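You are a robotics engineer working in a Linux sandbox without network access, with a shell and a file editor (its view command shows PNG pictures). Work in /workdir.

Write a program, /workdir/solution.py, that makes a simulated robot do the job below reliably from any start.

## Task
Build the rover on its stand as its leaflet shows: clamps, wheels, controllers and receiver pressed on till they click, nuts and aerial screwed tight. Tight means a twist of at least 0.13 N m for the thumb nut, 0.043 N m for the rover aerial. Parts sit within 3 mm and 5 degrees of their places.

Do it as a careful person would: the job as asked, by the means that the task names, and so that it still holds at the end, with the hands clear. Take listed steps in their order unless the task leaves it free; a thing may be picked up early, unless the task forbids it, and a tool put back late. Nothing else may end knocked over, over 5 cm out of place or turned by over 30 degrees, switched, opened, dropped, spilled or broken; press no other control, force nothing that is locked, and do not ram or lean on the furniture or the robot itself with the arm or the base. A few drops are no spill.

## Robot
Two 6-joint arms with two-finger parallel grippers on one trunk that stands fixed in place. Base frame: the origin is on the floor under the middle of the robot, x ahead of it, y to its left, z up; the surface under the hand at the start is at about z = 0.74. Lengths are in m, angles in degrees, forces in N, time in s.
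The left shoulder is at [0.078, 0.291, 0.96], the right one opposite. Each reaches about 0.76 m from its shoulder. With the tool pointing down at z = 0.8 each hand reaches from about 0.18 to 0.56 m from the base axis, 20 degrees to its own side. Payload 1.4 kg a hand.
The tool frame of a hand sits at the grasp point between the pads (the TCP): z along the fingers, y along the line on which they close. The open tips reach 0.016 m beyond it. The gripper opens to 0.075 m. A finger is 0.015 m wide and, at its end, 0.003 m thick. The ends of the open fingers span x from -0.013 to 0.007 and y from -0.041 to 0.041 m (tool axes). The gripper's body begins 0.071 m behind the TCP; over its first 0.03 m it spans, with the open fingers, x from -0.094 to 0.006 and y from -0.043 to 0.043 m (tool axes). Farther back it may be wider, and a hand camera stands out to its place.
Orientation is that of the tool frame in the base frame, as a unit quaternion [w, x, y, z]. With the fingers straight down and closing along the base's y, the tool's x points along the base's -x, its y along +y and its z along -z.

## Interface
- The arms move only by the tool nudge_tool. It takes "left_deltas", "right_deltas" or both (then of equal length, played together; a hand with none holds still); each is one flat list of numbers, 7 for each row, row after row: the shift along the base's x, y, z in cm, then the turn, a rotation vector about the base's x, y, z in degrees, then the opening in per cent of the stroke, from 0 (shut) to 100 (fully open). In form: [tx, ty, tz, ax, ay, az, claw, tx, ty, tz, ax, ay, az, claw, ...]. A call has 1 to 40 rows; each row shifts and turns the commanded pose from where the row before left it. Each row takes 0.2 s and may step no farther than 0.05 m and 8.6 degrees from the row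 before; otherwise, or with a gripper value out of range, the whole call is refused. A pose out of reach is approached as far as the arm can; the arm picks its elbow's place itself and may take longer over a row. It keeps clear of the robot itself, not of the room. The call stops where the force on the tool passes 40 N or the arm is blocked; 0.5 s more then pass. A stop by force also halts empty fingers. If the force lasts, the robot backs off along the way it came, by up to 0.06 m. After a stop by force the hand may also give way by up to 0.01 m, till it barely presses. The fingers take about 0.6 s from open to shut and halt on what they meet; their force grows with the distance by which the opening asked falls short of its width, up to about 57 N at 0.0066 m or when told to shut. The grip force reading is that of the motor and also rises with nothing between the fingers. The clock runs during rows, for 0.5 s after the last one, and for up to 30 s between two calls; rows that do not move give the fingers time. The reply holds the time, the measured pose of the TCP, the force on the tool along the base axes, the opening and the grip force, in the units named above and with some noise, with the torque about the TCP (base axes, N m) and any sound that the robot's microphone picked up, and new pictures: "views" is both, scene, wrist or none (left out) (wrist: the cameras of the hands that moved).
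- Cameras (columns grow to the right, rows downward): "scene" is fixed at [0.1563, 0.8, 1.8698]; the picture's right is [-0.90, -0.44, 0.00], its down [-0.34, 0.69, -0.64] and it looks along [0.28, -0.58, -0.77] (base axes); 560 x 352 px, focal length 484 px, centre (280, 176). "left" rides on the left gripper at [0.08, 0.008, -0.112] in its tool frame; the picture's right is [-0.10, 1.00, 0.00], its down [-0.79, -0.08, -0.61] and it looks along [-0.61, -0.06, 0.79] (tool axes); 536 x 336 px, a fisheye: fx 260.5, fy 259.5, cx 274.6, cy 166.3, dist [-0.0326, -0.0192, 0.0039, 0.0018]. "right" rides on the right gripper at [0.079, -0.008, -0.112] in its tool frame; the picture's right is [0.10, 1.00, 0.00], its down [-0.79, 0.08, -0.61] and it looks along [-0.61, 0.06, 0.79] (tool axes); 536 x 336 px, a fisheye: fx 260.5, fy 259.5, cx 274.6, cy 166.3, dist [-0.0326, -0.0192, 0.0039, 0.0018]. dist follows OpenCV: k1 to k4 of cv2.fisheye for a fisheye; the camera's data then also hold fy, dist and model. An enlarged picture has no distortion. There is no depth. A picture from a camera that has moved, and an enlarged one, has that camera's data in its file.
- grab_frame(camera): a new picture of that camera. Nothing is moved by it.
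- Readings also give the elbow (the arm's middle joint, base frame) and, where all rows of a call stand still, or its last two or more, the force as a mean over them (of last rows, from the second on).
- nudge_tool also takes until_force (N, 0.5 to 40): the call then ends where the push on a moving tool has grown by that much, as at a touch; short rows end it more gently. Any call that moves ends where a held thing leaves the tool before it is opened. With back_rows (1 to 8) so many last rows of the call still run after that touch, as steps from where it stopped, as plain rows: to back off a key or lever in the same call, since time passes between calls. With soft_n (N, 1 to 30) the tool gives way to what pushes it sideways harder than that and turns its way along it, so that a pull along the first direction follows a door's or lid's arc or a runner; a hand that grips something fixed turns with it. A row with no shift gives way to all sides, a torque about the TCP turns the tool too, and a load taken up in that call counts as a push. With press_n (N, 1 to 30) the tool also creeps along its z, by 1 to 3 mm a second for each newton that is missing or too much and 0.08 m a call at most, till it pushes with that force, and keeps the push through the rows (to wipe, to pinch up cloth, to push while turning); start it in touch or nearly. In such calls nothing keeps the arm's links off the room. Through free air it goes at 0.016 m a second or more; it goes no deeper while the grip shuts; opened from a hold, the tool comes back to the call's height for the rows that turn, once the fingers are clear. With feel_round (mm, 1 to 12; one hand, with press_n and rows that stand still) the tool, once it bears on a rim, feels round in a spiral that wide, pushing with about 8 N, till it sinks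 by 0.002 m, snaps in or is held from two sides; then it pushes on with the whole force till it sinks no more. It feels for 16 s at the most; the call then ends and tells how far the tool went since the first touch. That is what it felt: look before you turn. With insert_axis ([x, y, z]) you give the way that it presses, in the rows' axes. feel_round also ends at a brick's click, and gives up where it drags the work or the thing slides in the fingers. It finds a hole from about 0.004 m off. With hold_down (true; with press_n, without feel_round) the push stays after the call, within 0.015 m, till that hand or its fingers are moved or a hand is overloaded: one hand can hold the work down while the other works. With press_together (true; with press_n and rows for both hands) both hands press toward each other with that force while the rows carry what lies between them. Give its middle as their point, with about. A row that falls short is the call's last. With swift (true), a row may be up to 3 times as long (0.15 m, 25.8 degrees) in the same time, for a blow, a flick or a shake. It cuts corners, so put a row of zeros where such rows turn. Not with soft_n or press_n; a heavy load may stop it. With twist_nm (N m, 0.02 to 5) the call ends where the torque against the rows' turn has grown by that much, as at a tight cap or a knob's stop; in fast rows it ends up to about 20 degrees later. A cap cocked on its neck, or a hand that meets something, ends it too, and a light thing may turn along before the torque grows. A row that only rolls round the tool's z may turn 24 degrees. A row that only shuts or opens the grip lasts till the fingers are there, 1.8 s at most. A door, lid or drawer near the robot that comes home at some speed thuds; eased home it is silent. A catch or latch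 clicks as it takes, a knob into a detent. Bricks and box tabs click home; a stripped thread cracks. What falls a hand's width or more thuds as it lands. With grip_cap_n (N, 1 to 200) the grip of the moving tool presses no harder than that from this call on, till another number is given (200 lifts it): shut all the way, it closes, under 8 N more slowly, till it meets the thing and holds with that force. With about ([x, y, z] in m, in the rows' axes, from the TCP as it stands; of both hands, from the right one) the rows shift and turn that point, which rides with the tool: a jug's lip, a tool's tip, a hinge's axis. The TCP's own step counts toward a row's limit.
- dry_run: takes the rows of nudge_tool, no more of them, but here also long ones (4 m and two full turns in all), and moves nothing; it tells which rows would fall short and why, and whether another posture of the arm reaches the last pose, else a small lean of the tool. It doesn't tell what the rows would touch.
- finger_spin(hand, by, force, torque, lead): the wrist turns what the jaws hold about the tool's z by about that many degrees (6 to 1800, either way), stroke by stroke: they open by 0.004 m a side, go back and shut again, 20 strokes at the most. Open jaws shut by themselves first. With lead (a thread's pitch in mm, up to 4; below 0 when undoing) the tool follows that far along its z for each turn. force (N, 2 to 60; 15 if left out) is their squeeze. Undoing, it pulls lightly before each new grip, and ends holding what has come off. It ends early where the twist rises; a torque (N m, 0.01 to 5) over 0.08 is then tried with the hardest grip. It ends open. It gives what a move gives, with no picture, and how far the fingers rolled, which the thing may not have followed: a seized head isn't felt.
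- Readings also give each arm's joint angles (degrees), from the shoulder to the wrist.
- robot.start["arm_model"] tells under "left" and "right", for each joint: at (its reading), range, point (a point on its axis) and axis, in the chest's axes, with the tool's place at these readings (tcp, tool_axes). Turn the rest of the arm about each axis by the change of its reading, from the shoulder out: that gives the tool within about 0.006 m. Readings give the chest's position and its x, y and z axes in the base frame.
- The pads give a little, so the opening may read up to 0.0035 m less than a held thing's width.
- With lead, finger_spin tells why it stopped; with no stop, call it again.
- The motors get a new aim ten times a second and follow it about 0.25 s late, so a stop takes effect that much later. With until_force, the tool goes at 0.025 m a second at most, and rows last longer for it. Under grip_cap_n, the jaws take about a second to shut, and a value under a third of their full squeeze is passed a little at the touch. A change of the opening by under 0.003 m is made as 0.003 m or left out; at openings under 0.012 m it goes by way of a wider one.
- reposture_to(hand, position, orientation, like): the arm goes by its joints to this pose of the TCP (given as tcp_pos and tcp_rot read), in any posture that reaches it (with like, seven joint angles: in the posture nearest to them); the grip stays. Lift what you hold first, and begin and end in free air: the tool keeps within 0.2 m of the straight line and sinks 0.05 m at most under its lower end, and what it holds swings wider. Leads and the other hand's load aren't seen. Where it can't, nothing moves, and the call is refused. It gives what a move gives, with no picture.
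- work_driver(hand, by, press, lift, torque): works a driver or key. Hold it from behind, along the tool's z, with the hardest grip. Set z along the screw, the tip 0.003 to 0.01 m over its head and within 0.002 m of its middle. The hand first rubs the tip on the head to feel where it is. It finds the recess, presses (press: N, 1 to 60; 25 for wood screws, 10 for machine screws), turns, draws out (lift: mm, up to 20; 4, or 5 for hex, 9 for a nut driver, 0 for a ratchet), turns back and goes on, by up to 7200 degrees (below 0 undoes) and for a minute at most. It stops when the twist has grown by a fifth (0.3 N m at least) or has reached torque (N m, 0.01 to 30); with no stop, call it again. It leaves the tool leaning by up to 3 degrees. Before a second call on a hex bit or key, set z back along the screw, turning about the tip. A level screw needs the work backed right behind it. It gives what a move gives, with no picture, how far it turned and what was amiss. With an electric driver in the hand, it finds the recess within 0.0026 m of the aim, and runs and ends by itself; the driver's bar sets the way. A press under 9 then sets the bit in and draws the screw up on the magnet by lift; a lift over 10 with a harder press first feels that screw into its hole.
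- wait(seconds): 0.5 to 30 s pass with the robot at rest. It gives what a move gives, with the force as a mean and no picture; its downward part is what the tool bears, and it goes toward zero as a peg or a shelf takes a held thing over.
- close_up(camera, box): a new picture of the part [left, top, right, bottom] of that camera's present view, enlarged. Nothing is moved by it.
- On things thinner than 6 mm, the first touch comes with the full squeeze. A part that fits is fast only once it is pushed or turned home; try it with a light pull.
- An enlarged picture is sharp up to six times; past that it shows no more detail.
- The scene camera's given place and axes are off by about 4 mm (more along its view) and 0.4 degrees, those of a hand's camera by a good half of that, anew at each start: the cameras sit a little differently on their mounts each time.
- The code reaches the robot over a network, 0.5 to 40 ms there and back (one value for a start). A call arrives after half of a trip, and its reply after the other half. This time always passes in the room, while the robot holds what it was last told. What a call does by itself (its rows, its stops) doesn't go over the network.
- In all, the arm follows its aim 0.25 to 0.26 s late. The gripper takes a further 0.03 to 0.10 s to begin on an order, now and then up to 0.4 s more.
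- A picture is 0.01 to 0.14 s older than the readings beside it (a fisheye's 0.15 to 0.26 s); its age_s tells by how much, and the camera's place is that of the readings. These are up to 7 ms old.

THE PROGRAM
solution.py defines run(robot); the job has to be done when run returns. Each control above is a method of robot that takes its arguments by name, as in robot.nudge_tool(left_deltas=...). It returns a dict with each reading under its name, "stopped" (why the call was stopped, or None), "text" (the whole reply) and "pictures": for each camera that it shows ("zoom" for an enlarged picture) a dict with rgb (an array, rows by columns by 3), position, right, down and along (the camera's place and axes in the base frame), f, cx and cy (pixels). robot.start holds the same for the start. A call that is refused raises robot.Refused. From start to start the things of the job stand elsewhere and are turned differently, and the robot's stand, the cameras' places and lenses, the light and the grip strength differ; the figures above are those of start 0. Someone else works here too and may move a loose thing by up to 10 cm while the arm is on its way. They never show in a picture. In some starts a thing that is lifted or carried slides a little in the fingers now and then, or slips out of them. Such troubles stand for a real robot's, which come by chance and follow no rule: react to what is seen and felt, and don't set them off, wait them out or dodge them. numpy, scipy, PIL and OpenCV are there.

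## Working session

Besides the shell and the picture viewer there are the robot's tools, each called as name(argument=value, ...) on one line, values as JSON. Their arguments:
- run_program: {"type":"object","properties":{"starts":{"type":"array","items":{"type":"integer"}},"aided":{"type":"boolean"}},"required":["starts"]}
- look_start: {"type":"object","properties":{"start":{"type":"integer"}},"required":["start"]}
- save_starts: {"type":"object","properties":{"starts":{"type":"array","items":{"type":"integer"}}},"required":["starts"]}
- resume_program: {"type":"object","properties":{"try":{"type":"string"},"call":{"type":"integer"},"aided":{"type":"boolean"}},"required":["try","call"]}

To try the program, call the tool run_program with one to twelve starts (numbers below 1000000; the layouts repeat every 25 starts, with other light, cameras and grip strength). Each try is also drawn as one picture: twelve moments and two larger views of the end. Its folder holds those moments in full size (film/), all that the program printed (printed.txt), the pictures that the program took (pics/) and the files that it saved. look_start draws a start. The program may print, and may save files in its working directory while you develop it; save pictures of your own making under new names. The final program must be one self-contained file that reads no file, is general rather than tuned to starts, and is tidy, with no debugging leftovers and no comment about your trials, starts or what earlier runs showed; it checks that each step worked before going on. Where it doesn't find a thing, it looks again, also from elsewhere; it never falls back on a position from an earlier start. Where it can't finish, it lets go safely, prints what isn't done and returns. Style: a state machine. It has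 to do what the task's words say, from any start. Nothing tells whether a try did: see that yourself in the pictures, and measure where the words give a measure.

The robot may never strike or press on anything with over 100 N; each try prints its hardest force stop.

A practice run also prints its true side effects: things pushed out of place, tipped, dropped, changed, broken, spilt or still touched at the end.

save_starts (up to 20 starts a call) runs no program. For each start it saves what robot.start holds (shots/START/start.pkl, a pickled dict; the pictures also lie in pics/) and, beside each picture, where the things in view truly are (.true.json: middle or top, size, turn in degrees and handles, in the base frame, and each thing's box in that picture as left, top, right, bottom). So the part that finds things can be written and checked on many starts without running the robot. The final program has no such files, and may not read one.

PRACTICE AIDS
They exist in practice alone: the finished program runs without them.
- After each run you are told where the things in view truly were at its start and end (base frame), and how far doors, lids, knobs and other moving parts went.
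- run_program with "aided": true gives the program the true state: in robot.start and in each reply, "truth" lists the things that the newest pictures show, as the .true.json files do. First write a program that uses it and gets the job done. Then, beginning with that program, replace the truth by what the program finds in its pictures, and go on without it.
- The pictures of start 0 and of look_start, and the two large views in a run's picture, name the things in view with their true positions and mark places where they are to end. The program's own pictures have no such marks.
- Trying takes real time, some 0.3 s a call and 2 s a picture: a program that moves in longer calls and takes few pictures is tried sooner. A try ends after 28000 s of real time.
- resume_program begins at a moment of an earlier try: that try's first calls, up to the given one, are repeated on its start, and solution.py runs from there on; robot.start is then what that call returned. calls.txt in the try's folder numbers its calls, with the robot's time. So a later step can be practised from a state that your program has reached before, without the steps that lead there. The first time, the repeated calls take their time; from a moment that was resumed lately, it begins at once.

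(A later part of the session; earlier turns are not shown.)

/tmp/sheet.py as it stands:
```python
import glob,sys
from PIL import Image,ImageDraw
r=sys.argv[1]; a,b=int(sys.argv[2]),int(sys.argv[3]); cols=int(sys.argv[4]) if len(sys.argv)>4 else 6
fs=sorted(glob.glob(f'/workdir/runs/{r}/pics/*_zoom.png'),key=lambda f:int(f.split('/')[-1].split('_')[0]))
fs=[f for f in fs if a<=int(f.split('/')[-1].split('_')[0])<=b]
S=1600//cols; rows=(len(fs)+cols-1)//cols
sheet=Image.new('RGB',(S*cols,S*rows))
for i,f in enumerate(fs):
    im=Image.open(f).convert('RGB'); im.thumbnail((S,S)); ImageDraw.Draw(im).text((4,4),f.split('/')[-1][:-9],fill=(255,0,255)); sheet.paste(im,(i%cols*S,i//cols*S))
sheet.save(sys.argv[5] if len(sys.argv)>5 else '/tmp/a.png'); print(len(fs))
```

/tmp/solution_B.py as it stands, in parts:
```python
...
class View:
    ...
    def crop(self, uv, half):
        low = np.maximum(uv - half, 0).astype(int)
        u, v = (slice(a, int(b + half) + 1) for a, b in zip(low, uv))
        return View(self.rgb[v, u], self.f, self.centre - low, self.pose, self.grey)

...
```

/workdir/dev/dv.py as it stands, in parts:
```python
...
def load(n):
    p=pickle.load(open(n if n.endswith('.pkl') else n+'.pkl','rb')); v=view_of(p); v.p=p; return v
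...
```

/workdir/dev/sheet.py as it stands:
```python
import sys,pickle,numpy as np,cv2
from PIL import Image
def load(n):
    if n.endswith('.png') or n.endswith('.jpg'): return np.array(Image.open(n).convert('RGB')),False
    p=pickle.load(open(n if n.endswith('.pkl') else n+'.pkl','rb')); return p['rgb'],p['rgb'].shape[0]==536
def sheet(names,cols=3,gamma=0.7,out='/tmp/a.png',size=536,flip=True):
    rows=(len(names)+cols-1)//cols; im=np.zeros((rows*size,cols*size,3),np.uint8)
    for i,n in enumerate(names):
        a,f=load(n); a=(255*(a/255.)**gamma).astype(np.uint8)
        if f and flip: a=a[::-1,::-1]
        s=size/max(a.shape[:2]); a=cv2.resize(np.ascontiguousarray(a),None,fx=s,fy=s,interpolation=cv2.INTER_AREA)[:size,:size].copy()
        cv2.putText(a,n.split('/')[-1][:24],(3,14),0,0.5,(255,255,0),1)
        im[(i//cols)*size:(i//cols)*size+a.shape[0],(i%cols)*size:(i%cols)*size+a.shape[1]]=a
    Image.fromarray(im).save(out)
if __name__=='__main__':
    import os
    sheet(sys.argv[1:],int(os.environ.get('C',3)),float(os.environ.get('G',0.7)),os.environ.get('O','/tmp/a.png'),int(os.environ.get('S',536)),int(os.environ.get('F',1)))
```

View /workdir/runs/039_start312/film.png

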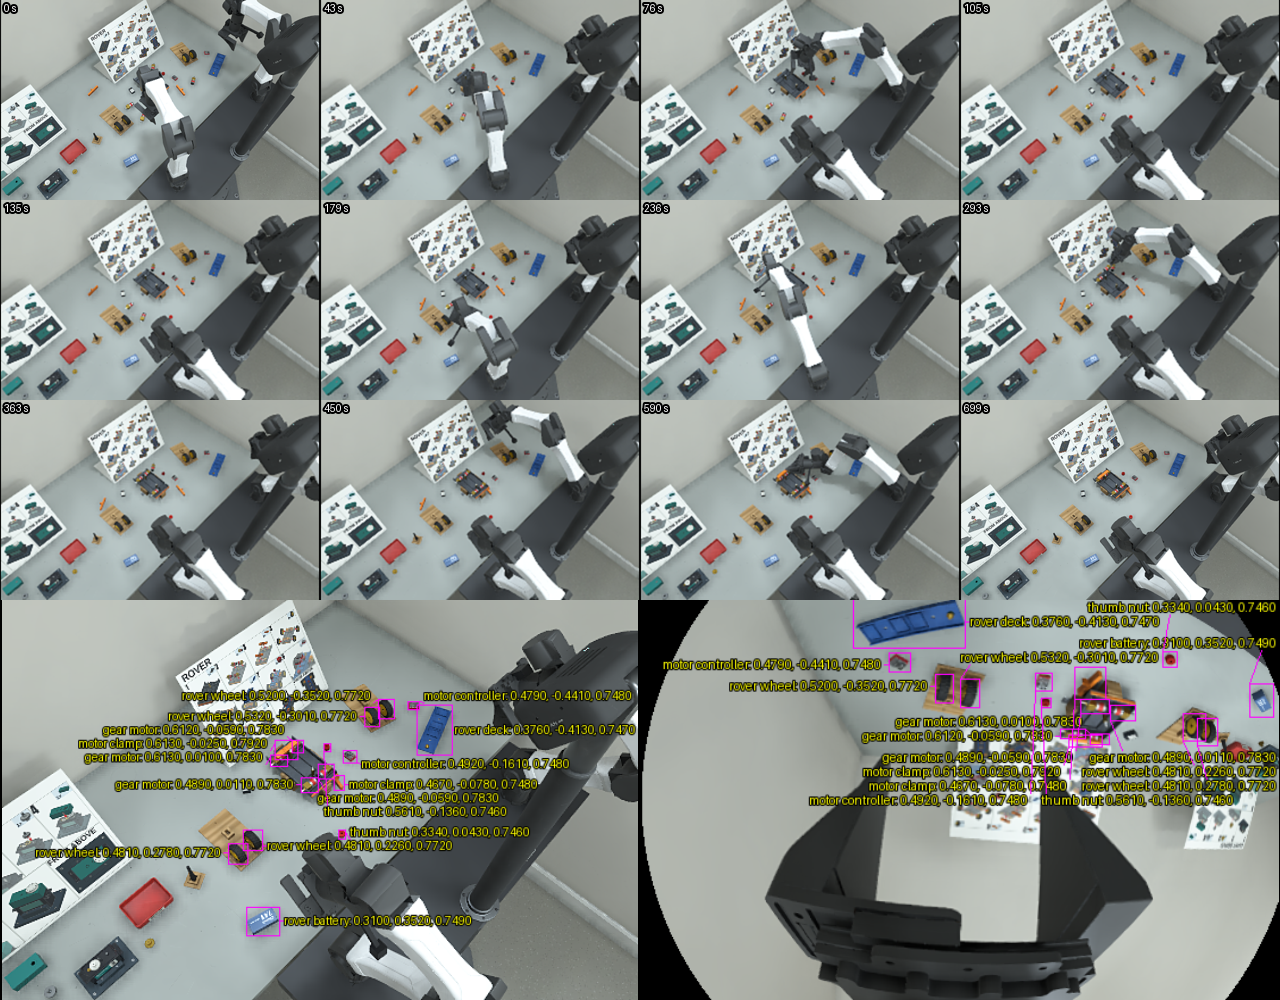

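```bash
cd /workdir; cat src/f_plan.py | sed -n 1,400p | grep -n "def best_drag" -B75 -A70
```

```text
258-            if all(clearance(M, opening, around) > 1.2 * MM - abs(errors[0]) / 3 for M in trials) and wrist_clear(arm, T, around):
259-                yield arm, T, opening
260-
261-
262-def glide(arm, probe, T, points, around):
263-    """Tool poses that keep a probe on each of the points in turn, turning a little where hand or joints
264-    would run short of room; or None."""
265-    path = []
266-    for point in points:
267-        tools = probe.on(WIGGLES @ T, point, -UP)
268-        near = probe.near(tools[0], around)
269-        ease = np.minimum([probe.clearance(M, near) / MM for M in tools], np.minimum(2 * arm.room(tools) - 5, 3))
270-        if ease.max() < 1.5:
271-            return None
272-        T = tools[ease.argmax()]
273-        path.append(T)
274-    return path
275-
276-
277-def longest_run(free):
278-    """The longest run of true entries, counted downward round a ring."""
279-    count, best = len(free), []
280-    for first in range(count):
281-        run = list(itertools.takewhile(lambda v: free[v], ((first - k) % count for k in range(count))))
282-        best = max(best, run, key=len)
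283-    return best
284-
285-
286-def best_arc(arms, station):
287-    """An arm and its tool poses along the longest clockwise turn of a part on its stud, if it can with a well bent elbow."""
288-    best = (None, [])
289-    for elbow in (ELBOW_STEADY + 5, ELBOW_STEADY - 8, 0):
290-        options = [(longest_run((station.strain(arm)[:, g] < 1.1) & (arm.joints(station.tools[:, g])[:, 2] > elbow)), arm, g)
291-                   for arm in arms for g, grip in enumerate(GRIPS[station.name]) if grip.cost < 1]
292-        for run, arm, g in sorted(options, key=lambda option: -len(option[0])):
293-            if len(run) > len(best[1]):
294-                run = longest_run([v in run and bool(station.space(v, g)) and station.space(v, g)[1] < 0.8
295-                                   and wrist_clear(arm, station.tools[v, g], station.around) for v in range(len(station.tools))])
296-                best = max(best, (arm, station.tools[run, g]), key=lambda b: len(b[1]))
297-        if len(best[1]) > 4:
298-            break
299-    return best
300-
301-
302-def depth_in(points, shape):
303-    """How far each of the points lies inside the outline that a shape has from above."""
304-    hull = cv2.convexHull((shape[:, :2] / MM).astype(np.float32))
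305-    return np.array([cv2.pointPolygonTest(hull, (float(x), float(y)), True) for x, y in points[:, :2] / MM]) * MM
306-
307-
308-def top_spots(thing):
309-    """Some points, spread over a part's top, that a fingertip can rest on."""
310-    shape = move(thing.pose, SURFACES[thing.name])
311-    body = max(thing.solids, key=lambda s: np.ptp(s.corners, axis=0).prod() / len(s.corners) ** 0.5)
312-    corners = move(thing.pose, body.corners)
313-    spots = corners.mean(0) + np.array(list(itertools.product(range(-46, 47, 2), range(-46, 47, 2), [0]))) * MM
314-    spots, chosen = spots[depth_in(spots, corners) > 2.8 * MM], [corners.mean(0)]
315-    for _ in range(12):
316-        chosen.append(spots[cKDTree(chosen).query(spots)[0].argmax()])
317-    return np.array([(*p[:2], shape[np.linalg.norm((shape - p)[:, :2], axis=1) < 6 * MM, 2].max(initial=TABLE)) for p in chosen])
318-
319-
320-def drag_spots(thing, tops, angle):
321-    """Where a fingertip can move a part toward a heading, each with a cost and the force to bear down with: behind the
322-    part and below its top, or else on its top, so far back that the table's friction cannot tip it."""
323-    shape, ahead = move(thing.pose, SURFACES[thing.name]), rz(angle)[:, 0]
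324-    line = shape.mean(0) - np.arange(0, 0.11, MM)[:, None] * ahead
325-    behind = line[np.argmax(depth_in(line, shape) < -7 * MM)]
326-    away = np.linalg.norm((shape - behind)[:, :2], axis=1)
327-    top = shape[away < away.min() + 6 * MM, 2].max()
328-    found = [(cost, (*behind[:2], max(top - depth * MM, TABLE + 4 * MM)), 0.0) for depth, cost in ((9, 0), (5, 0.4))]
329-    firm = depth_in(tops + (tops[:, 2:] - TABLE) * ahead, shape[shape[:, 2] < TABLE + 0.008])
330-    return found + [(4 - 0.3 * min(firm[k] / MM, 9), tuple(tops[k]), 2.5) for k in np.argsort(-firm)[:6] if firm[k] > -3 * MM]
331-
332-
333:def best_drag(arms, probe, thing, around, later):
334-    """An arm, the tool poses along which its probe drags a part to a nearer or freer place, away from what
335-    stands round it now and later, and the force to bear down with; or None."""
336-    shape, tops = move(thing.pose, SURFACES[thing.name]), top_spots(thing)
337-    middle, present, above, future = shape.mean(0), cKDTree(around), cKDTree(around[:, :2]), cKDTree(later[:, :2])
338-    around = around[np.linalg.norm(around - middle, axis=1) < 0.35]
339-    least, options = min(present.query(shape[::3])[0].min() - 0.5 * MM, 5 * MM), []
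340-
341-    def badness(way):
342-        room = future.query(shape[::3, :2] + way[:2])[0].min()
343-        there, far = Station(thing.name, nudged(thing.pose, way), around), stretch(middle + way)
344-        strain = min(1 + far, *(there.strain(arm).min() for arm in arms))
345-        return strain + 30 * max(far - 0.58, 0) - 30 * min(room, 0.035) + 2 * np.linalg.norm(way)
346-
347-    @functools.cache
348-    def starts(spot):
349-        found = itertools.islice(pokes(arms, probe, np.array(spot), -UP, around, 2), 5)
350-        return [(arm, glide(arm, probe, T, np.array([spot] * 6), around)) for arm, T in found]
351-
352-    def free(way):
353-        passes = all(present.query(shape[::3] + k * way)[0].min() > least for k in np.linspace(0.1, 1, 10))
354-        on_table = within_reach(middle + 1.2 * way) and (way[0] > 0 or middle[0] + 1.2 * way[0] > 0.27)
355-        return passes and on_table and above.query(shape[::3, :2] + way[:2])[0].min() > least
356-
357-    here = badness(np.zeros(3))
358-    for angle in range(0, 360, 15):
359-        spots = drag_spots(thing, tops, angle)
360-        for way in np.outer((0.03, 0.06, 0.09, 0.12), rz(angle)[:, 0]):
361-            gain = here - badness(way) if free(way) else -np.inf
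362-            if gain > -0.3:
363-                options += [(10 * (gain < 0.4) - gain + cost, way, spot, force)
364-                            for cost, spot, force in spots if force or probe.wheel is None]
365-    for _, way, spot, force in sorted(options, key=lambda option: option[0]):
366-        for arm, start in starts(spot):
367-            path = start and glide(arm, probe, start[-1], np.linspace(spot, spot + way, int(np.linalg.norm(way) / 0.006) + 1), around)
368-            if path:
369-                return arm, np.array(path), force
370-    return None
```

```bash
cd /workdir; python /tmp/sheet.py 039_start312 322 330 4 /tmp/a.png; python /tmp/sheet.py 039_start312 355 458 7 /tmp/b.png; python /tmp/sheet.py 039_start318 1028 1064 4 /tmp/c.png; python - <<'EOF'
from PIL import Image
a=Image.open('/tmp/a.png'); b=Image.open('/tmp/b.png'); s=Image.new('RGB',(1600,a.height+b.height)); s.paste(a,(0,0)); s.paste(b,(0,a.height)); s.save('/tmp/a.png'); print(s.size)
EOF
```

```text
3
26
8
(1600, 1312)
```

View /tmp/a.png

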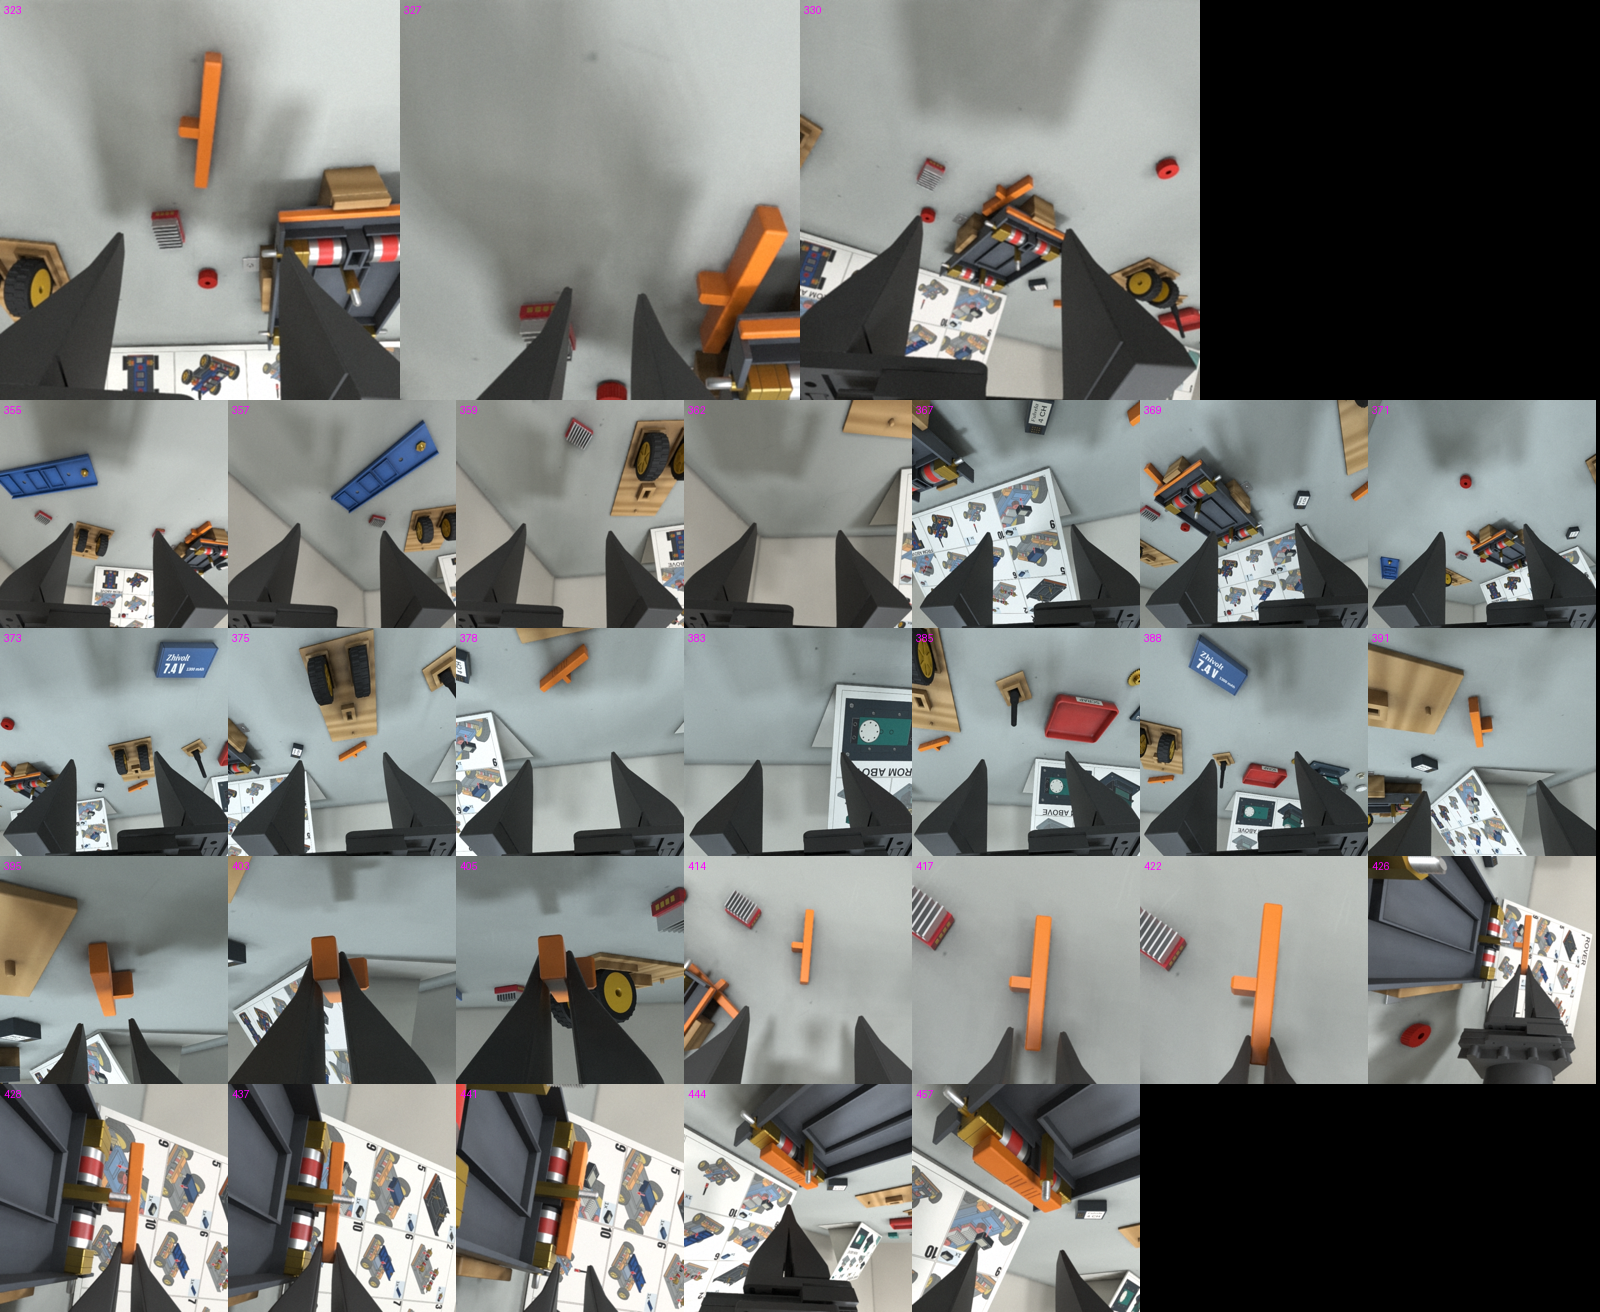

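View /tmp/c.png

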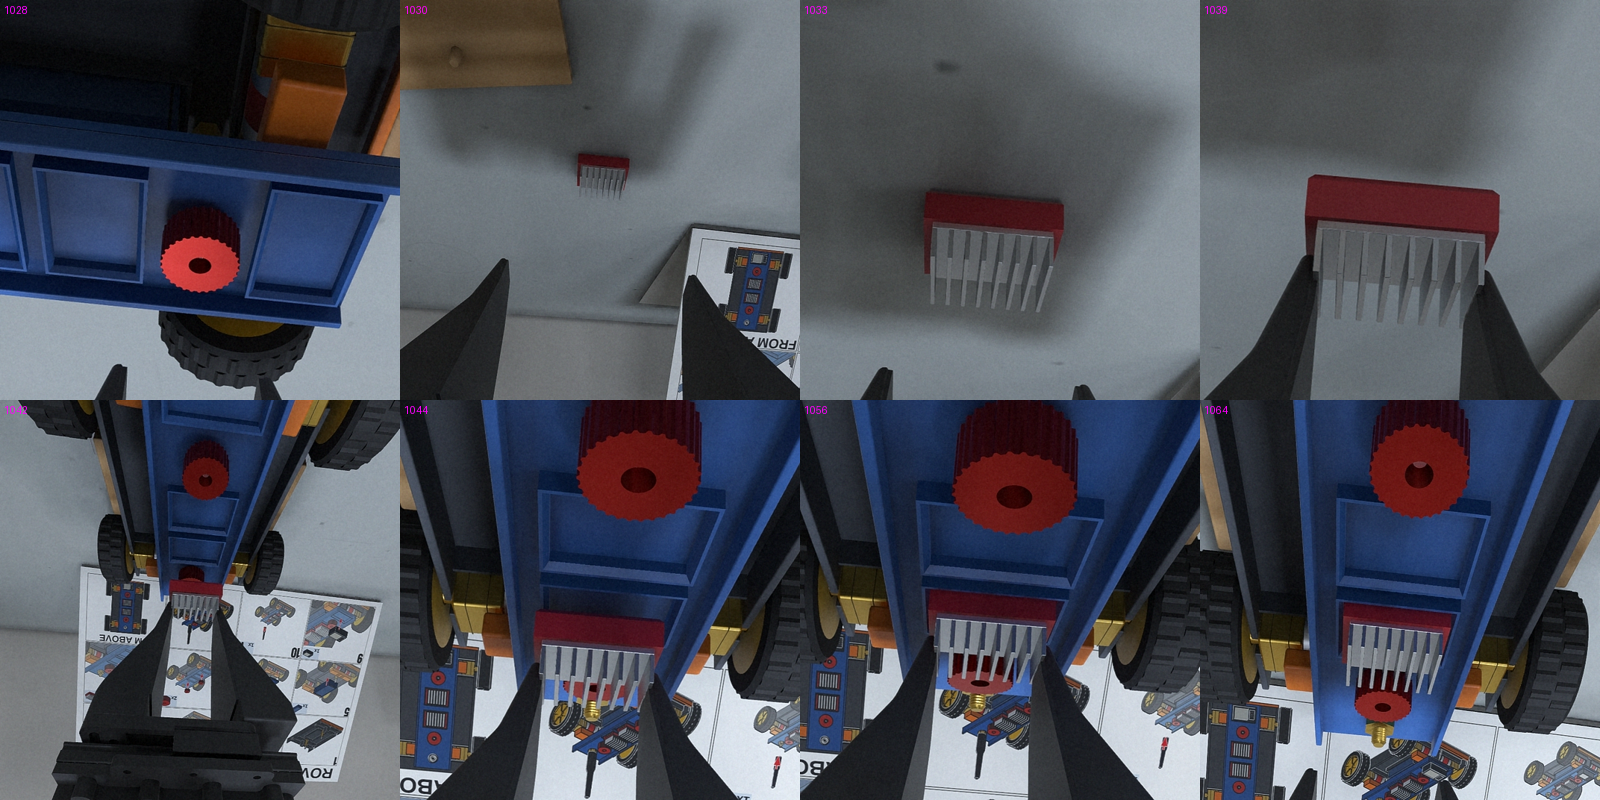

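```bash
cd /workdir; cat > /tmp/near.py <<'EOF'
import glob,sys,json
import numpy as np
from PIL import Image,ImageDraw
r=sys.argv[1]; p=np.array(eval(sys.argv[2])); a,b=int(sys.argv[3]),int(sys.argv[4]); cols=8; S=200
fs=sorted(glob.glob(f'/workdir/runs/{r}/pics/*_zoom.png'),key=lambda f:int(f.split('/')[-1].split('_')[0]))
ims=[]
for f in fs:
    n=int(f.split('/')[-1].split('_')[0])
    if not a<=n<=b: continue
    d=json.load(open(f[:-4]+'.json')); im=Image.open(f)
    q=p-np.array(d['position']); z=q@np.array(d['along'])
    if z<0.03: continue
    u=d['cx']+d['f']*(q@np.array(d['right']))/z; v=d['cy']+d['f']*(q@np.array(d['down']))/z; h=d['f']*0.075/z
    if abs(u/im.width-.5)<.42 and abs(v/im.height-.5)<.42:
        im=im.convert('RGB').crop((int(u-h),int(v-h),int(u+h),int(v+h))).resize((S,S)); ImageDraw.Draw(im).text((4,4),str(n),fill=(255,0,255)); ims.append(im)
sheet=Image.new('RGB',(S*cols,S*((len(ims)+cols-1)//cols)))
for i,im in enumerate(ims): sheet.paste(im,(i%cols*S,i//cols*S))
sheet.save('/tmp/a.png'); print(len(ims))
EOF
python /tmp/near.py 039_start318 "(0.487,-0.012,0.748)" 0 1200
```

```text
60
```

View /tmp/a.png

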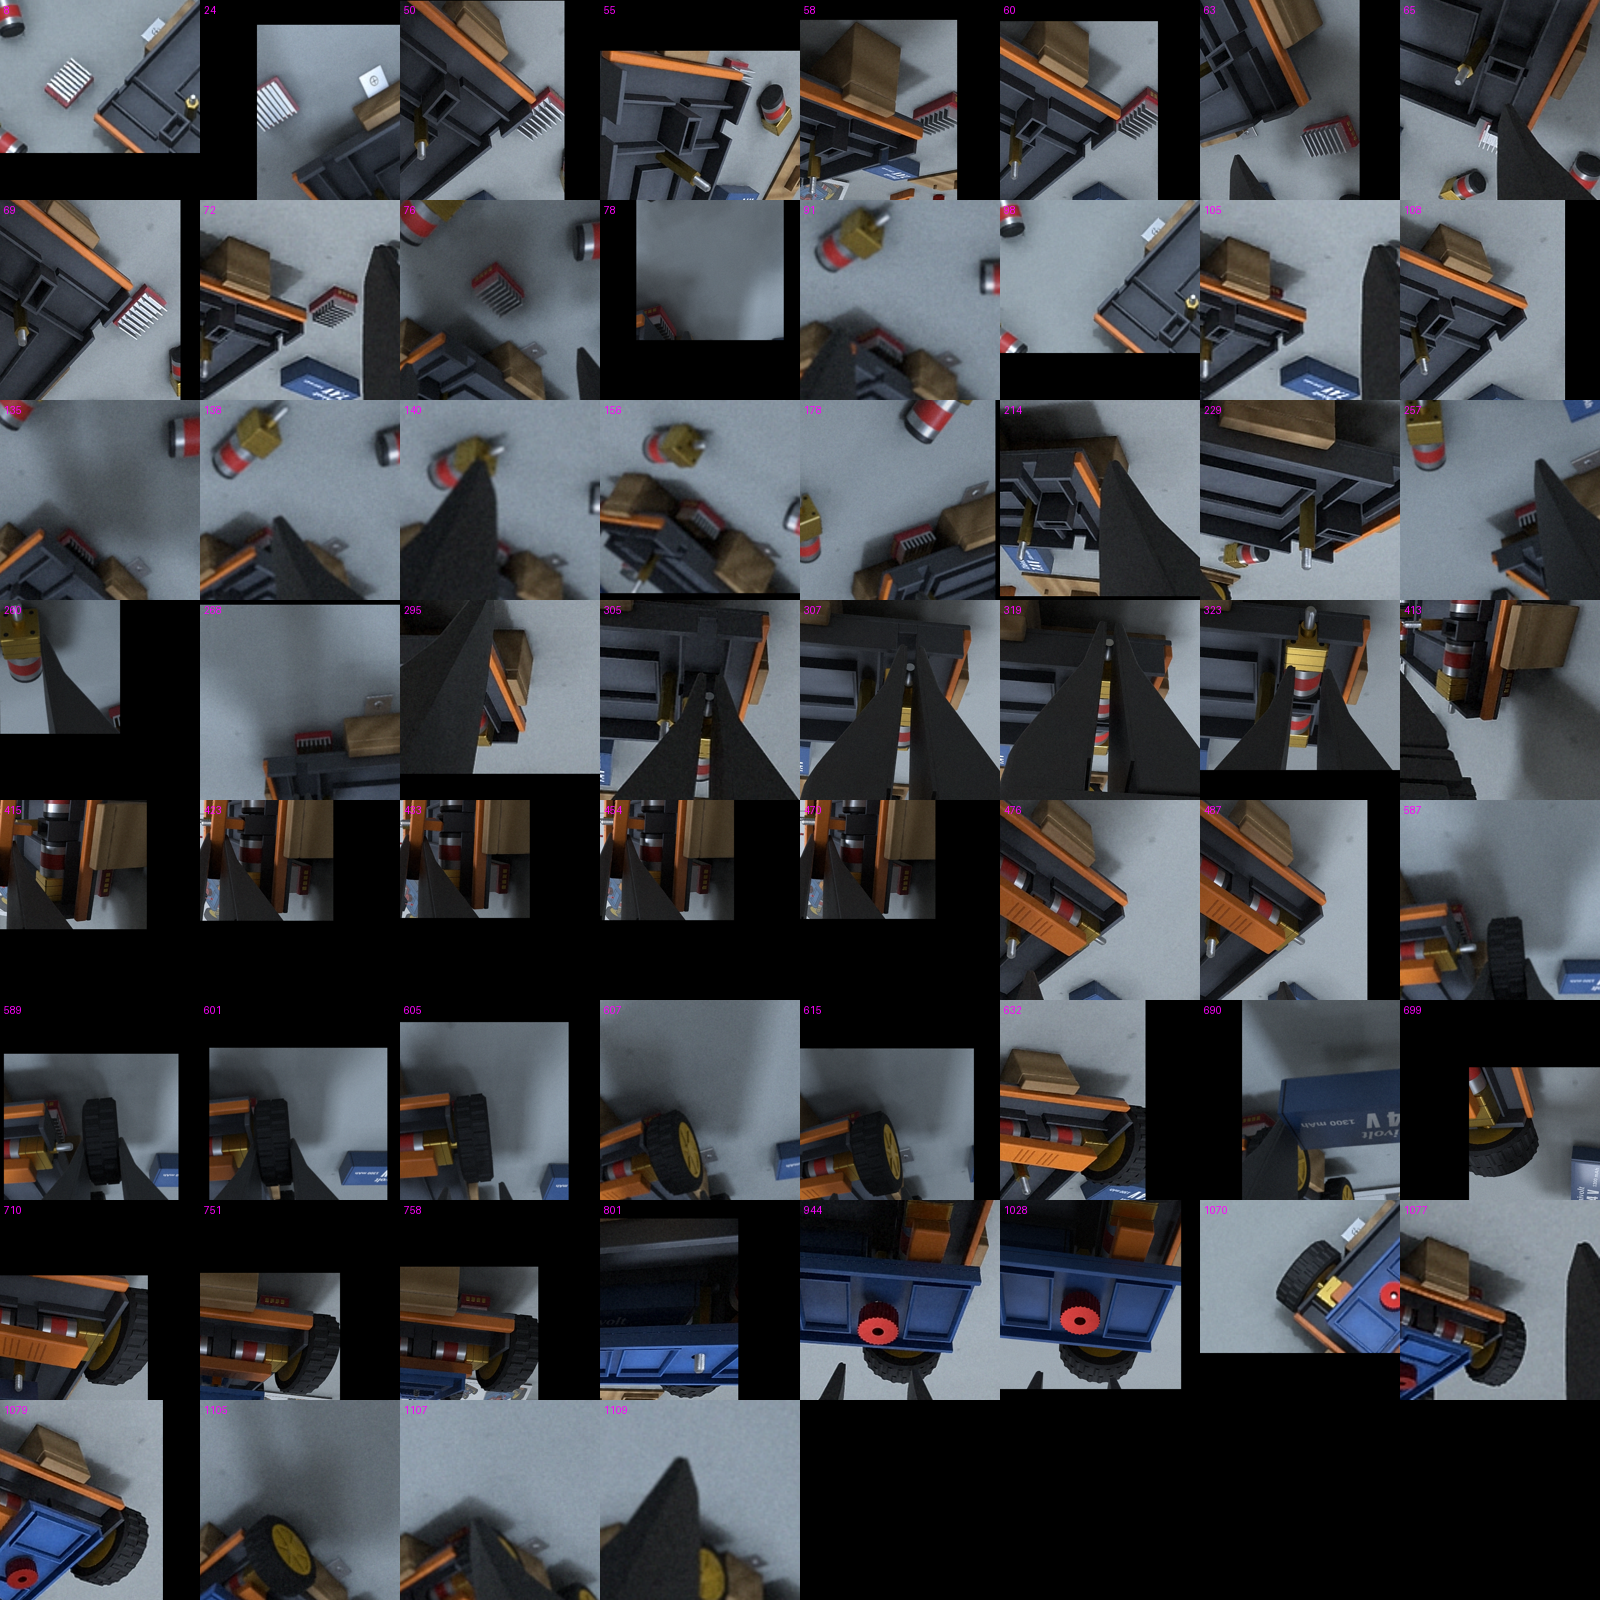

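```bash
cd /workdir; sed -n 1,250p src/f_plan.py | grep -n "class Probe" -A62; grep -n "^def pokes" -A22 src/f_plan.py
```

```text
190:class Probe:
191-    """What a hand touches things with: its shut fingertips, or the tyre of a wheel that sits in it at the pose wheel."""
192-
193-    def __init__(self, wheel=None):
194-        self.wheel, self.width = wheel, 0.0 if wheel is None else GRIPS['wheel'][0].width
195-        self.tips = FINGERTIP if wheel is None else move(wheel, MODELS['wheel'][0].corners)
196-
197-    def on(self, tools, point, push):
198-        """The tool poses, shifted so that they touch the point with what is foremost along push."""
199-        tips = self.tips @ tools[:, :3, :3].transpose(0, 2, 1)
200-        touching = np.exp((tips @ push - (tips @ push).max(1, keepdims=True)) / (0.4 * MM))[..., None]
201-        return nudged(tools, point - tools[:, :3, 3] - (tips * touching).sum(1) / touching.sum(1))
202-
203-    def tyre_distances(self, T, points):
204-        if self.wheel is None:
205-            return np.ones(len(points))
206-        x, y, z = move(inv(T @ self.wheel), points).T
207-        return np.maximum(np.hypot(x, y) - TYRE * MM, np.abs(z) - self.width / 2)
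208-
209-    def near(self, T, points):
210-        return points[np.minimum(distances(T, self.width, points), self.tyre_distances(T, points)) < 0.012]
211-
212-    def clearance(self, T, points):
213-        return self.tyre_distances(T, points).min(initial=clearance(T, self.width, points))
214-
215-
216-def pokes(arms, probe, point, push, around, force):
217-    """The arms and poses in which a probe can press on a point along the direction push, best first."""
218-    tools = probe.on(POKES[POKES[:, :3, 2] @ push > 0.3], point, push)
219-    around, found = around[np.linalg.norm(around - point, axis=1) < 0.32], []
220-    for arm in arms:
221-        rooms = np.minimum(arm.room(tools), arm.room(nudged(tools, -0.025 * push)))
222-        for T, room in zip(tools[rooms > 2], rooms[rooms > 2]):
223-            pushed, excess = arm.straightest(T, push, point, force) if force > 5 else (push, 0)
224-            slant = np.linalg.norm(np.cross(pushed, push)) / force
225-            found.append((arm.strain(T, room) + 1 - T[:3, 2] @ push + 0.3 * abs(T[2, 1]) + 2 * slant + 3 * excess, arm, T))
226-    for _, arm, T in sorted(found, key=lambda f: f[0]):
227-        if all(probe.clearance(nudged(T, -d * push), around) > 2.5 * MM for d in (0, 0.012, 0.025)) and wrist_clear(arm, T, around):
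228-            yield arm, T
229-
230-
231-def vice(hub, yaw, lean, tilt, aside):
232-    """A grip with one finger on the inside of the chassis's wall, that far aside from a wheel's axis, and the other on
233-    the wheel, whose outer face is at hub. Returns the tool's pose on the chassis, the width, and how far off the axis it presses."""
234-    side, R = np.sign(hub[1]), tool_axes(yaw, lean, tilt)
235-    outward, face = side * R[:, 1], FINGER_FACE @ R.T
236-    place = np.array([hub[0] + aside, 0, 9 * MM]) - (face[-4, 0], 0, face[:, 2].min())
237-    place[1] = side * (WALL_INSIDE * MM - (side * face[face[:, 2] + place[2] < WALL_TOP * MM, 1]).max())
238-    widths = (hub[1] - place[1] - face[:, 1]) / outward[1]
239-    off_axis = np.linalg.norm((place + face + widths[:, None] * outward - hub)[:, ::2], axis=1)
240-    width = widths[off_axis < max(24 * MM, off_axis.min() + MM)].max()
241-    return pose(R, place + outward * width / 2), width, off_axis[np.abs(widths - width) < 0.2 * MM].min()
242-
243-
244-def vices(arms, base, hub, around):
245-    """The arms, tool poses and openings with which the fingers can squeeze a wheel home against the wall, best first."""
246-    found = []
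247-    for yaw, lean, tilt, aside in itertools.product((-24, -18, -12, 12, 18, 24), range(-20, 51, 10), (-3, 0, 3, 6), range(15, 31, 3)):
248-        side = np.sign(hub[1])
249-        T, width, off_axis = vice(hub, yaw, lean, side * tilt, side * np.sign(yaw) * aside * MM)
250-        for arm in arms:
216:def pokes(arms, probe, point, push, around, force):
217-    """The arms and poses in which a probe can press on a point along the direction push, best first."""
218-    tools = probe.on(POKES[POKES[:, :3, 2] @ push > 0.3], point, push)
219-    around, found = around[np.linalg.norm(around - point, axis=1) < 0.32], []
220-    for arm in arms:
221-        rooms = np.minimum(arm.room(tools), arm.room(nudged(tools, -0.025 * push)))
222-        for T, room in zip(tools[rooms > 2], rooms[rooms > 2]):
223-            pushed, excess = arm.straightest(T, push, point, force) if force > 5 else (push, 0)
224-            slant = np.linalg.norm(np.cross(pushed, push)) / force
225-            found.append((arm.strain(T, room) + 1 - T[:3, 2] @ push + 0.3 * abs(T[2, 1]) + 2 * slant + 3 * excess, arm, T))
226-    for _, arm, T in sorted(found, key=lambda f: f[0]):
227-        if all(probe.clearance(nudged(T, -d * push), around) > 2.5 * MM for d in (0, 0.012, 0.025)) and wrist_clear(arm, T, around):
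228-            yield arm, T
229-
230-
231-def vice(hub, yaw, lean, tilt, aside):
232-    """A grip with one finger on the inside of the chassis's wall, that far aside from a wheel's axis, and the other on
233-    the wheel, whose outer face is at hub. Returns the tool's pose on the chassis, the width, and how far off the axis it presses."""
234-    side, R = np.sign(hub[1]), tool_axes(yaw, lean, tilt)
235-    outward, face = side * R[:, 1], FINGER_FACE @ R.T
236-    place = np.array([hub[0] + aside, 0, 9 * MM]) - (face[-4, 0], 0, face[:, 2].min())
237-    place[1] = side * (WALL_INSIDE * MM - (side * face[face[:, 2] + place[2] < WALL_TOP * MM, 1]).max())
238-    widths = (hub[1] - place[1] - face[:, 1]) / outward[1]
```

```bash
cd /workdir; cat /tmp/q.py; grep -n "^POKES\|^WIGGLES\|^FINGERTIP\|^HEADROOM\|HEADROOM =\|HEADROOM," -A1 src/f_plan.py | head -20; grep -n "^def clearance" -B22 -A22 src/f_plan.py; ls runs/036_start112/ck | sed -n 1,70p | tr '\n' ' '; ls runs/036_start118/ck | head -20 | tr '\n' ' '; grep -n "^def view_of" -B8 -A8 src/c_vision.py
```

```text
import sys; sys.path.insert(0,'/workdir/dev')
from plan import *
np.set_printoptions(precision=1,suppress=True,linewidth=170)
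def ck(run,s,call,state='*'):
    f=sorted(glob.glob(f'/workdir/runs/{run}_start{s}/ck/{call:04d}_{state}.pkl'))[-1]; return pickle.load(open(f,'rb'))
8:HOVER, HEADROOM = 0.045, 0.095
9-FIRST_TURN = 45
10:FINGERTIP = np.array([(x, y, 16) for x in (-5.6, 6) for y in (-2.8, 2.8)]) * MM
11-FINGER_FACE = np.array([(x, 0, z) for z in np.arange(-5, 16.1) for x in np.linspace(6, np.interp(z, (-5.5, 16), (-22, -5.6)), 7)]) * MM
--
185:POKES = np.array([pose(tool_axes(yaw, lean) @ rz(roll)) for yaw, lean, roll in itertools.product(
186-    range(-90, 91, 15), (0, 10, 20, 30, 40, 45, 50, 55, 60, 65, 70, 80), (0, -60, 60, -90, 90))])
187:WIGGLES = np.array([pose(turn_matrix(v)) for v in itertools.product((0, -1.5, 1.5), repeat=3)])
188-
71-    d = UP - T[..., 2:3, 1] * T[..., :3, 1] - 0.2 * T[..., :3, 2]
72-    return d / np.linalg.norm(d, axis=-1, keepdims=True)
73-
74-
75-@functools.lru_cache(64)
76-def hand_shape(width):
77-    """The hand's faces and corners; its body counts as some millimetres larger than it is."""
78-    solids = fingers(width) + PALM
79-    extra = np.array([0, 0.5, 2] * 2 + [4] * len(PALM)) * MM
80-    return (np.vstack([s.normals for s in solids]), np.concatenate([s.offsets + e for s, e in zip(solids, extra)]),
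81-            np.vstack([s.corners for s in solids]), np.repeat(extra, 8))
82-
83-
84-def distances(T, width, points):
85-    """How far the hand keeps from each of the points; 1 for those well beside or before it."""
86-    normals, offsets, corners, _ = hand_shape(round(width, 3))
87-    local, found = move(inv(T), points), np.ones(len(points))
88-    near = (np.abs(local[:, 1]) < corners[:, 1].max() + 0.008) & (local[:, 2] < 0.024)
89-    found[near] = (local[near] @ normals.T - offsets).reshape(near.sum(), len(offsets) // 6, 6).max(2).min(1)
90-    return found
91-
92-
93:def clearance(T, width, points, table=TABLE):
94-    """How far the hand keeps from the points and from the table."""
95-    _, _, corners, extra = hand_shape(round(width, 3))
96-    return distances(T, width, points).min(initial=(move(T, corners)[:, 2] - extra).min() - table)
97-
98-
99-def wrist_clear(arm, T, points):
100-    frames = links(arm.hand, inverse(arm.hand, T))
101-    joints = np.array([move(frames[2], np.array([-ELBOW_STEP, 0, FORE - 0.06])), frames[3][:3, 3], frames[4][:3, 3]])
102-    low = joints[joints[:, 2] < points[:, 2].max(initial=0) + 0.047]
103-    return joints[:, 2].min() > TABLE + 0.047 and all(np.linalg.norm(points - j, axis=1).min() > 0.047 for j in low)
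104-
105-
106-class Station:
107-    """A part's pose, where it is to be taken or left (along way_in), with what stands round it. Rates the grips there."""
108-
109-    def __init__(self, name, M, around, way_in=None, thing=None, skewed=False, turning=False):
110-        self.name, self.pose, self.around, self.way_in, self.thing, self.turning = name, M, around, way_in, thing, turning
111-        self.tools, self.own, self.known = M @ grip_poses(name), move(thing.pose if thing else M, SURFACES[name]), {}
112-        self.table = min(TABLE, self.own[:, 2].min())
113-        self.slacks = ((3, 0), (1.5, 0.3)) if way_in is not None else ((14, 1), (9, 1.3)) if skewed else ((7, 0), (4, 0.3), (2.5, 0.8))
114-
115-    def strain(self, arm):
0000_survey.pkl 0011_calibrate.pkl 0058_drag.pkl 0058_tidy.pkl 0060_drag.pkl 0060_plan.pkl 0060_tidy.pkl 0062_drag.pkl 0062_plan.pkl 0062_tidy.pkl 0064_drag.pkl 0064_plan.pkl 0064_tidy.pkl 0068_drag.pkl 0068_plan.pkl 0068_tidy.pkl 0076_search.pkl 0080_drag.pkl 0080_plan.pkl 0080_tidy.pkl 0082_drag.pkl 0082_plan.pkl 0082_tidy.pkl 0091_search.pkl 0093_drag.pkl 0093_plan.pkl 0093_tidy.pkl 0096_drag.pkl 0096_plan.pkl 0096_tidy.pkl 0111_search.pkl 0114_drag.pkl 0114_plan.pkl 0114_tidy.pkl 0118_drag.pkl 0118_plan.pkl 0118_tidy.pkl 0127_search.pkl 0130_choose.pkl 0130_inspect.pkl 0130_plan.pkl 0130_tidy.pkl 0132_plan.pkl 0132_take.pkl 0140_fit.pkl 0165_check.pkl 0167_accept.pkl 0167_choose.pkl 0167_inspect.pkl 0167_plan.pkl 0170_plan.pkl 0170_take.pkl 0182_fit.pkl 0201_check.pkl 0202_accept.pkl 0202_choose.pkl 0202_inspect.pkl 0202_plan.pkl 0206_plan.pkl 0206_take.pkl 0215_fit.pkl 0233_check.pkl 0234_accept.pkl 0234_choose.pkl 0234_inspect.pkl 0234_plan.pkl 0237_plan.pkl 0237_take.pkl 0249_fit.pkl 0268_check.pkl 0000_survey.pkl 0011_calibrate.pkl 0058_drag.pkl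 0058_tidy.pkl 0060_drag.pkl 0060_plan.pkl 0060_tidy.pkl 0063_drag.pkl 0063_plan.pkl 0063_tidy.pkl 0071_search.pkl 0114_drag.pkl 0114_plan.pkl 0114_tidy.pkl 0119_search.pkl 0174_drag.pkl 0174_plan.pkl 0174_tidy.pkl 0176_drag.pkl 0176_plan.pkl 89-            angles = np.arange(DIRECTIONS) * np.pi / DIRECTIONS
90-            power = [xx * np.cos(a) ** 2 + yy * np.sin(a) ** 2 + xy * np.sin(2 * a) for a in angles]
91-            edges = [(2 * p - xx - yy) / (xx + yy + 0.2) for p in power]
92-            edges = [cv2.GaussianBlur(shrink(np.maximum(e, -0.3).astype(np.float32)), (0, 0), 0.7) for e in edges]
93-            self.layers[cell] = np.array(edges + [shrink(p) for p in self.paints()])
94-        return self.layers[cell]
95-
96-
97:def view_of(picture):
98-    return View(picture['rgb'], picture['f'], (picture['cx'], picture['cy']), camera_pose(picture))
99-
100-
101-def cast(bodies, rays):
102-    """Depth, normal and paint where camera rays (z = 1) first meet bodies: (solids, pose in the camera)."""
103-    depth, normal, paint = np.full(len(rays), 9.0), np.zeros((len(rays), 3)), np.full(len(rays), '', 'U8')
104-    unit = rays / np.linalg.norm(rays, axis=1)[:, None]
105-    for solids, M in bodies:
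```

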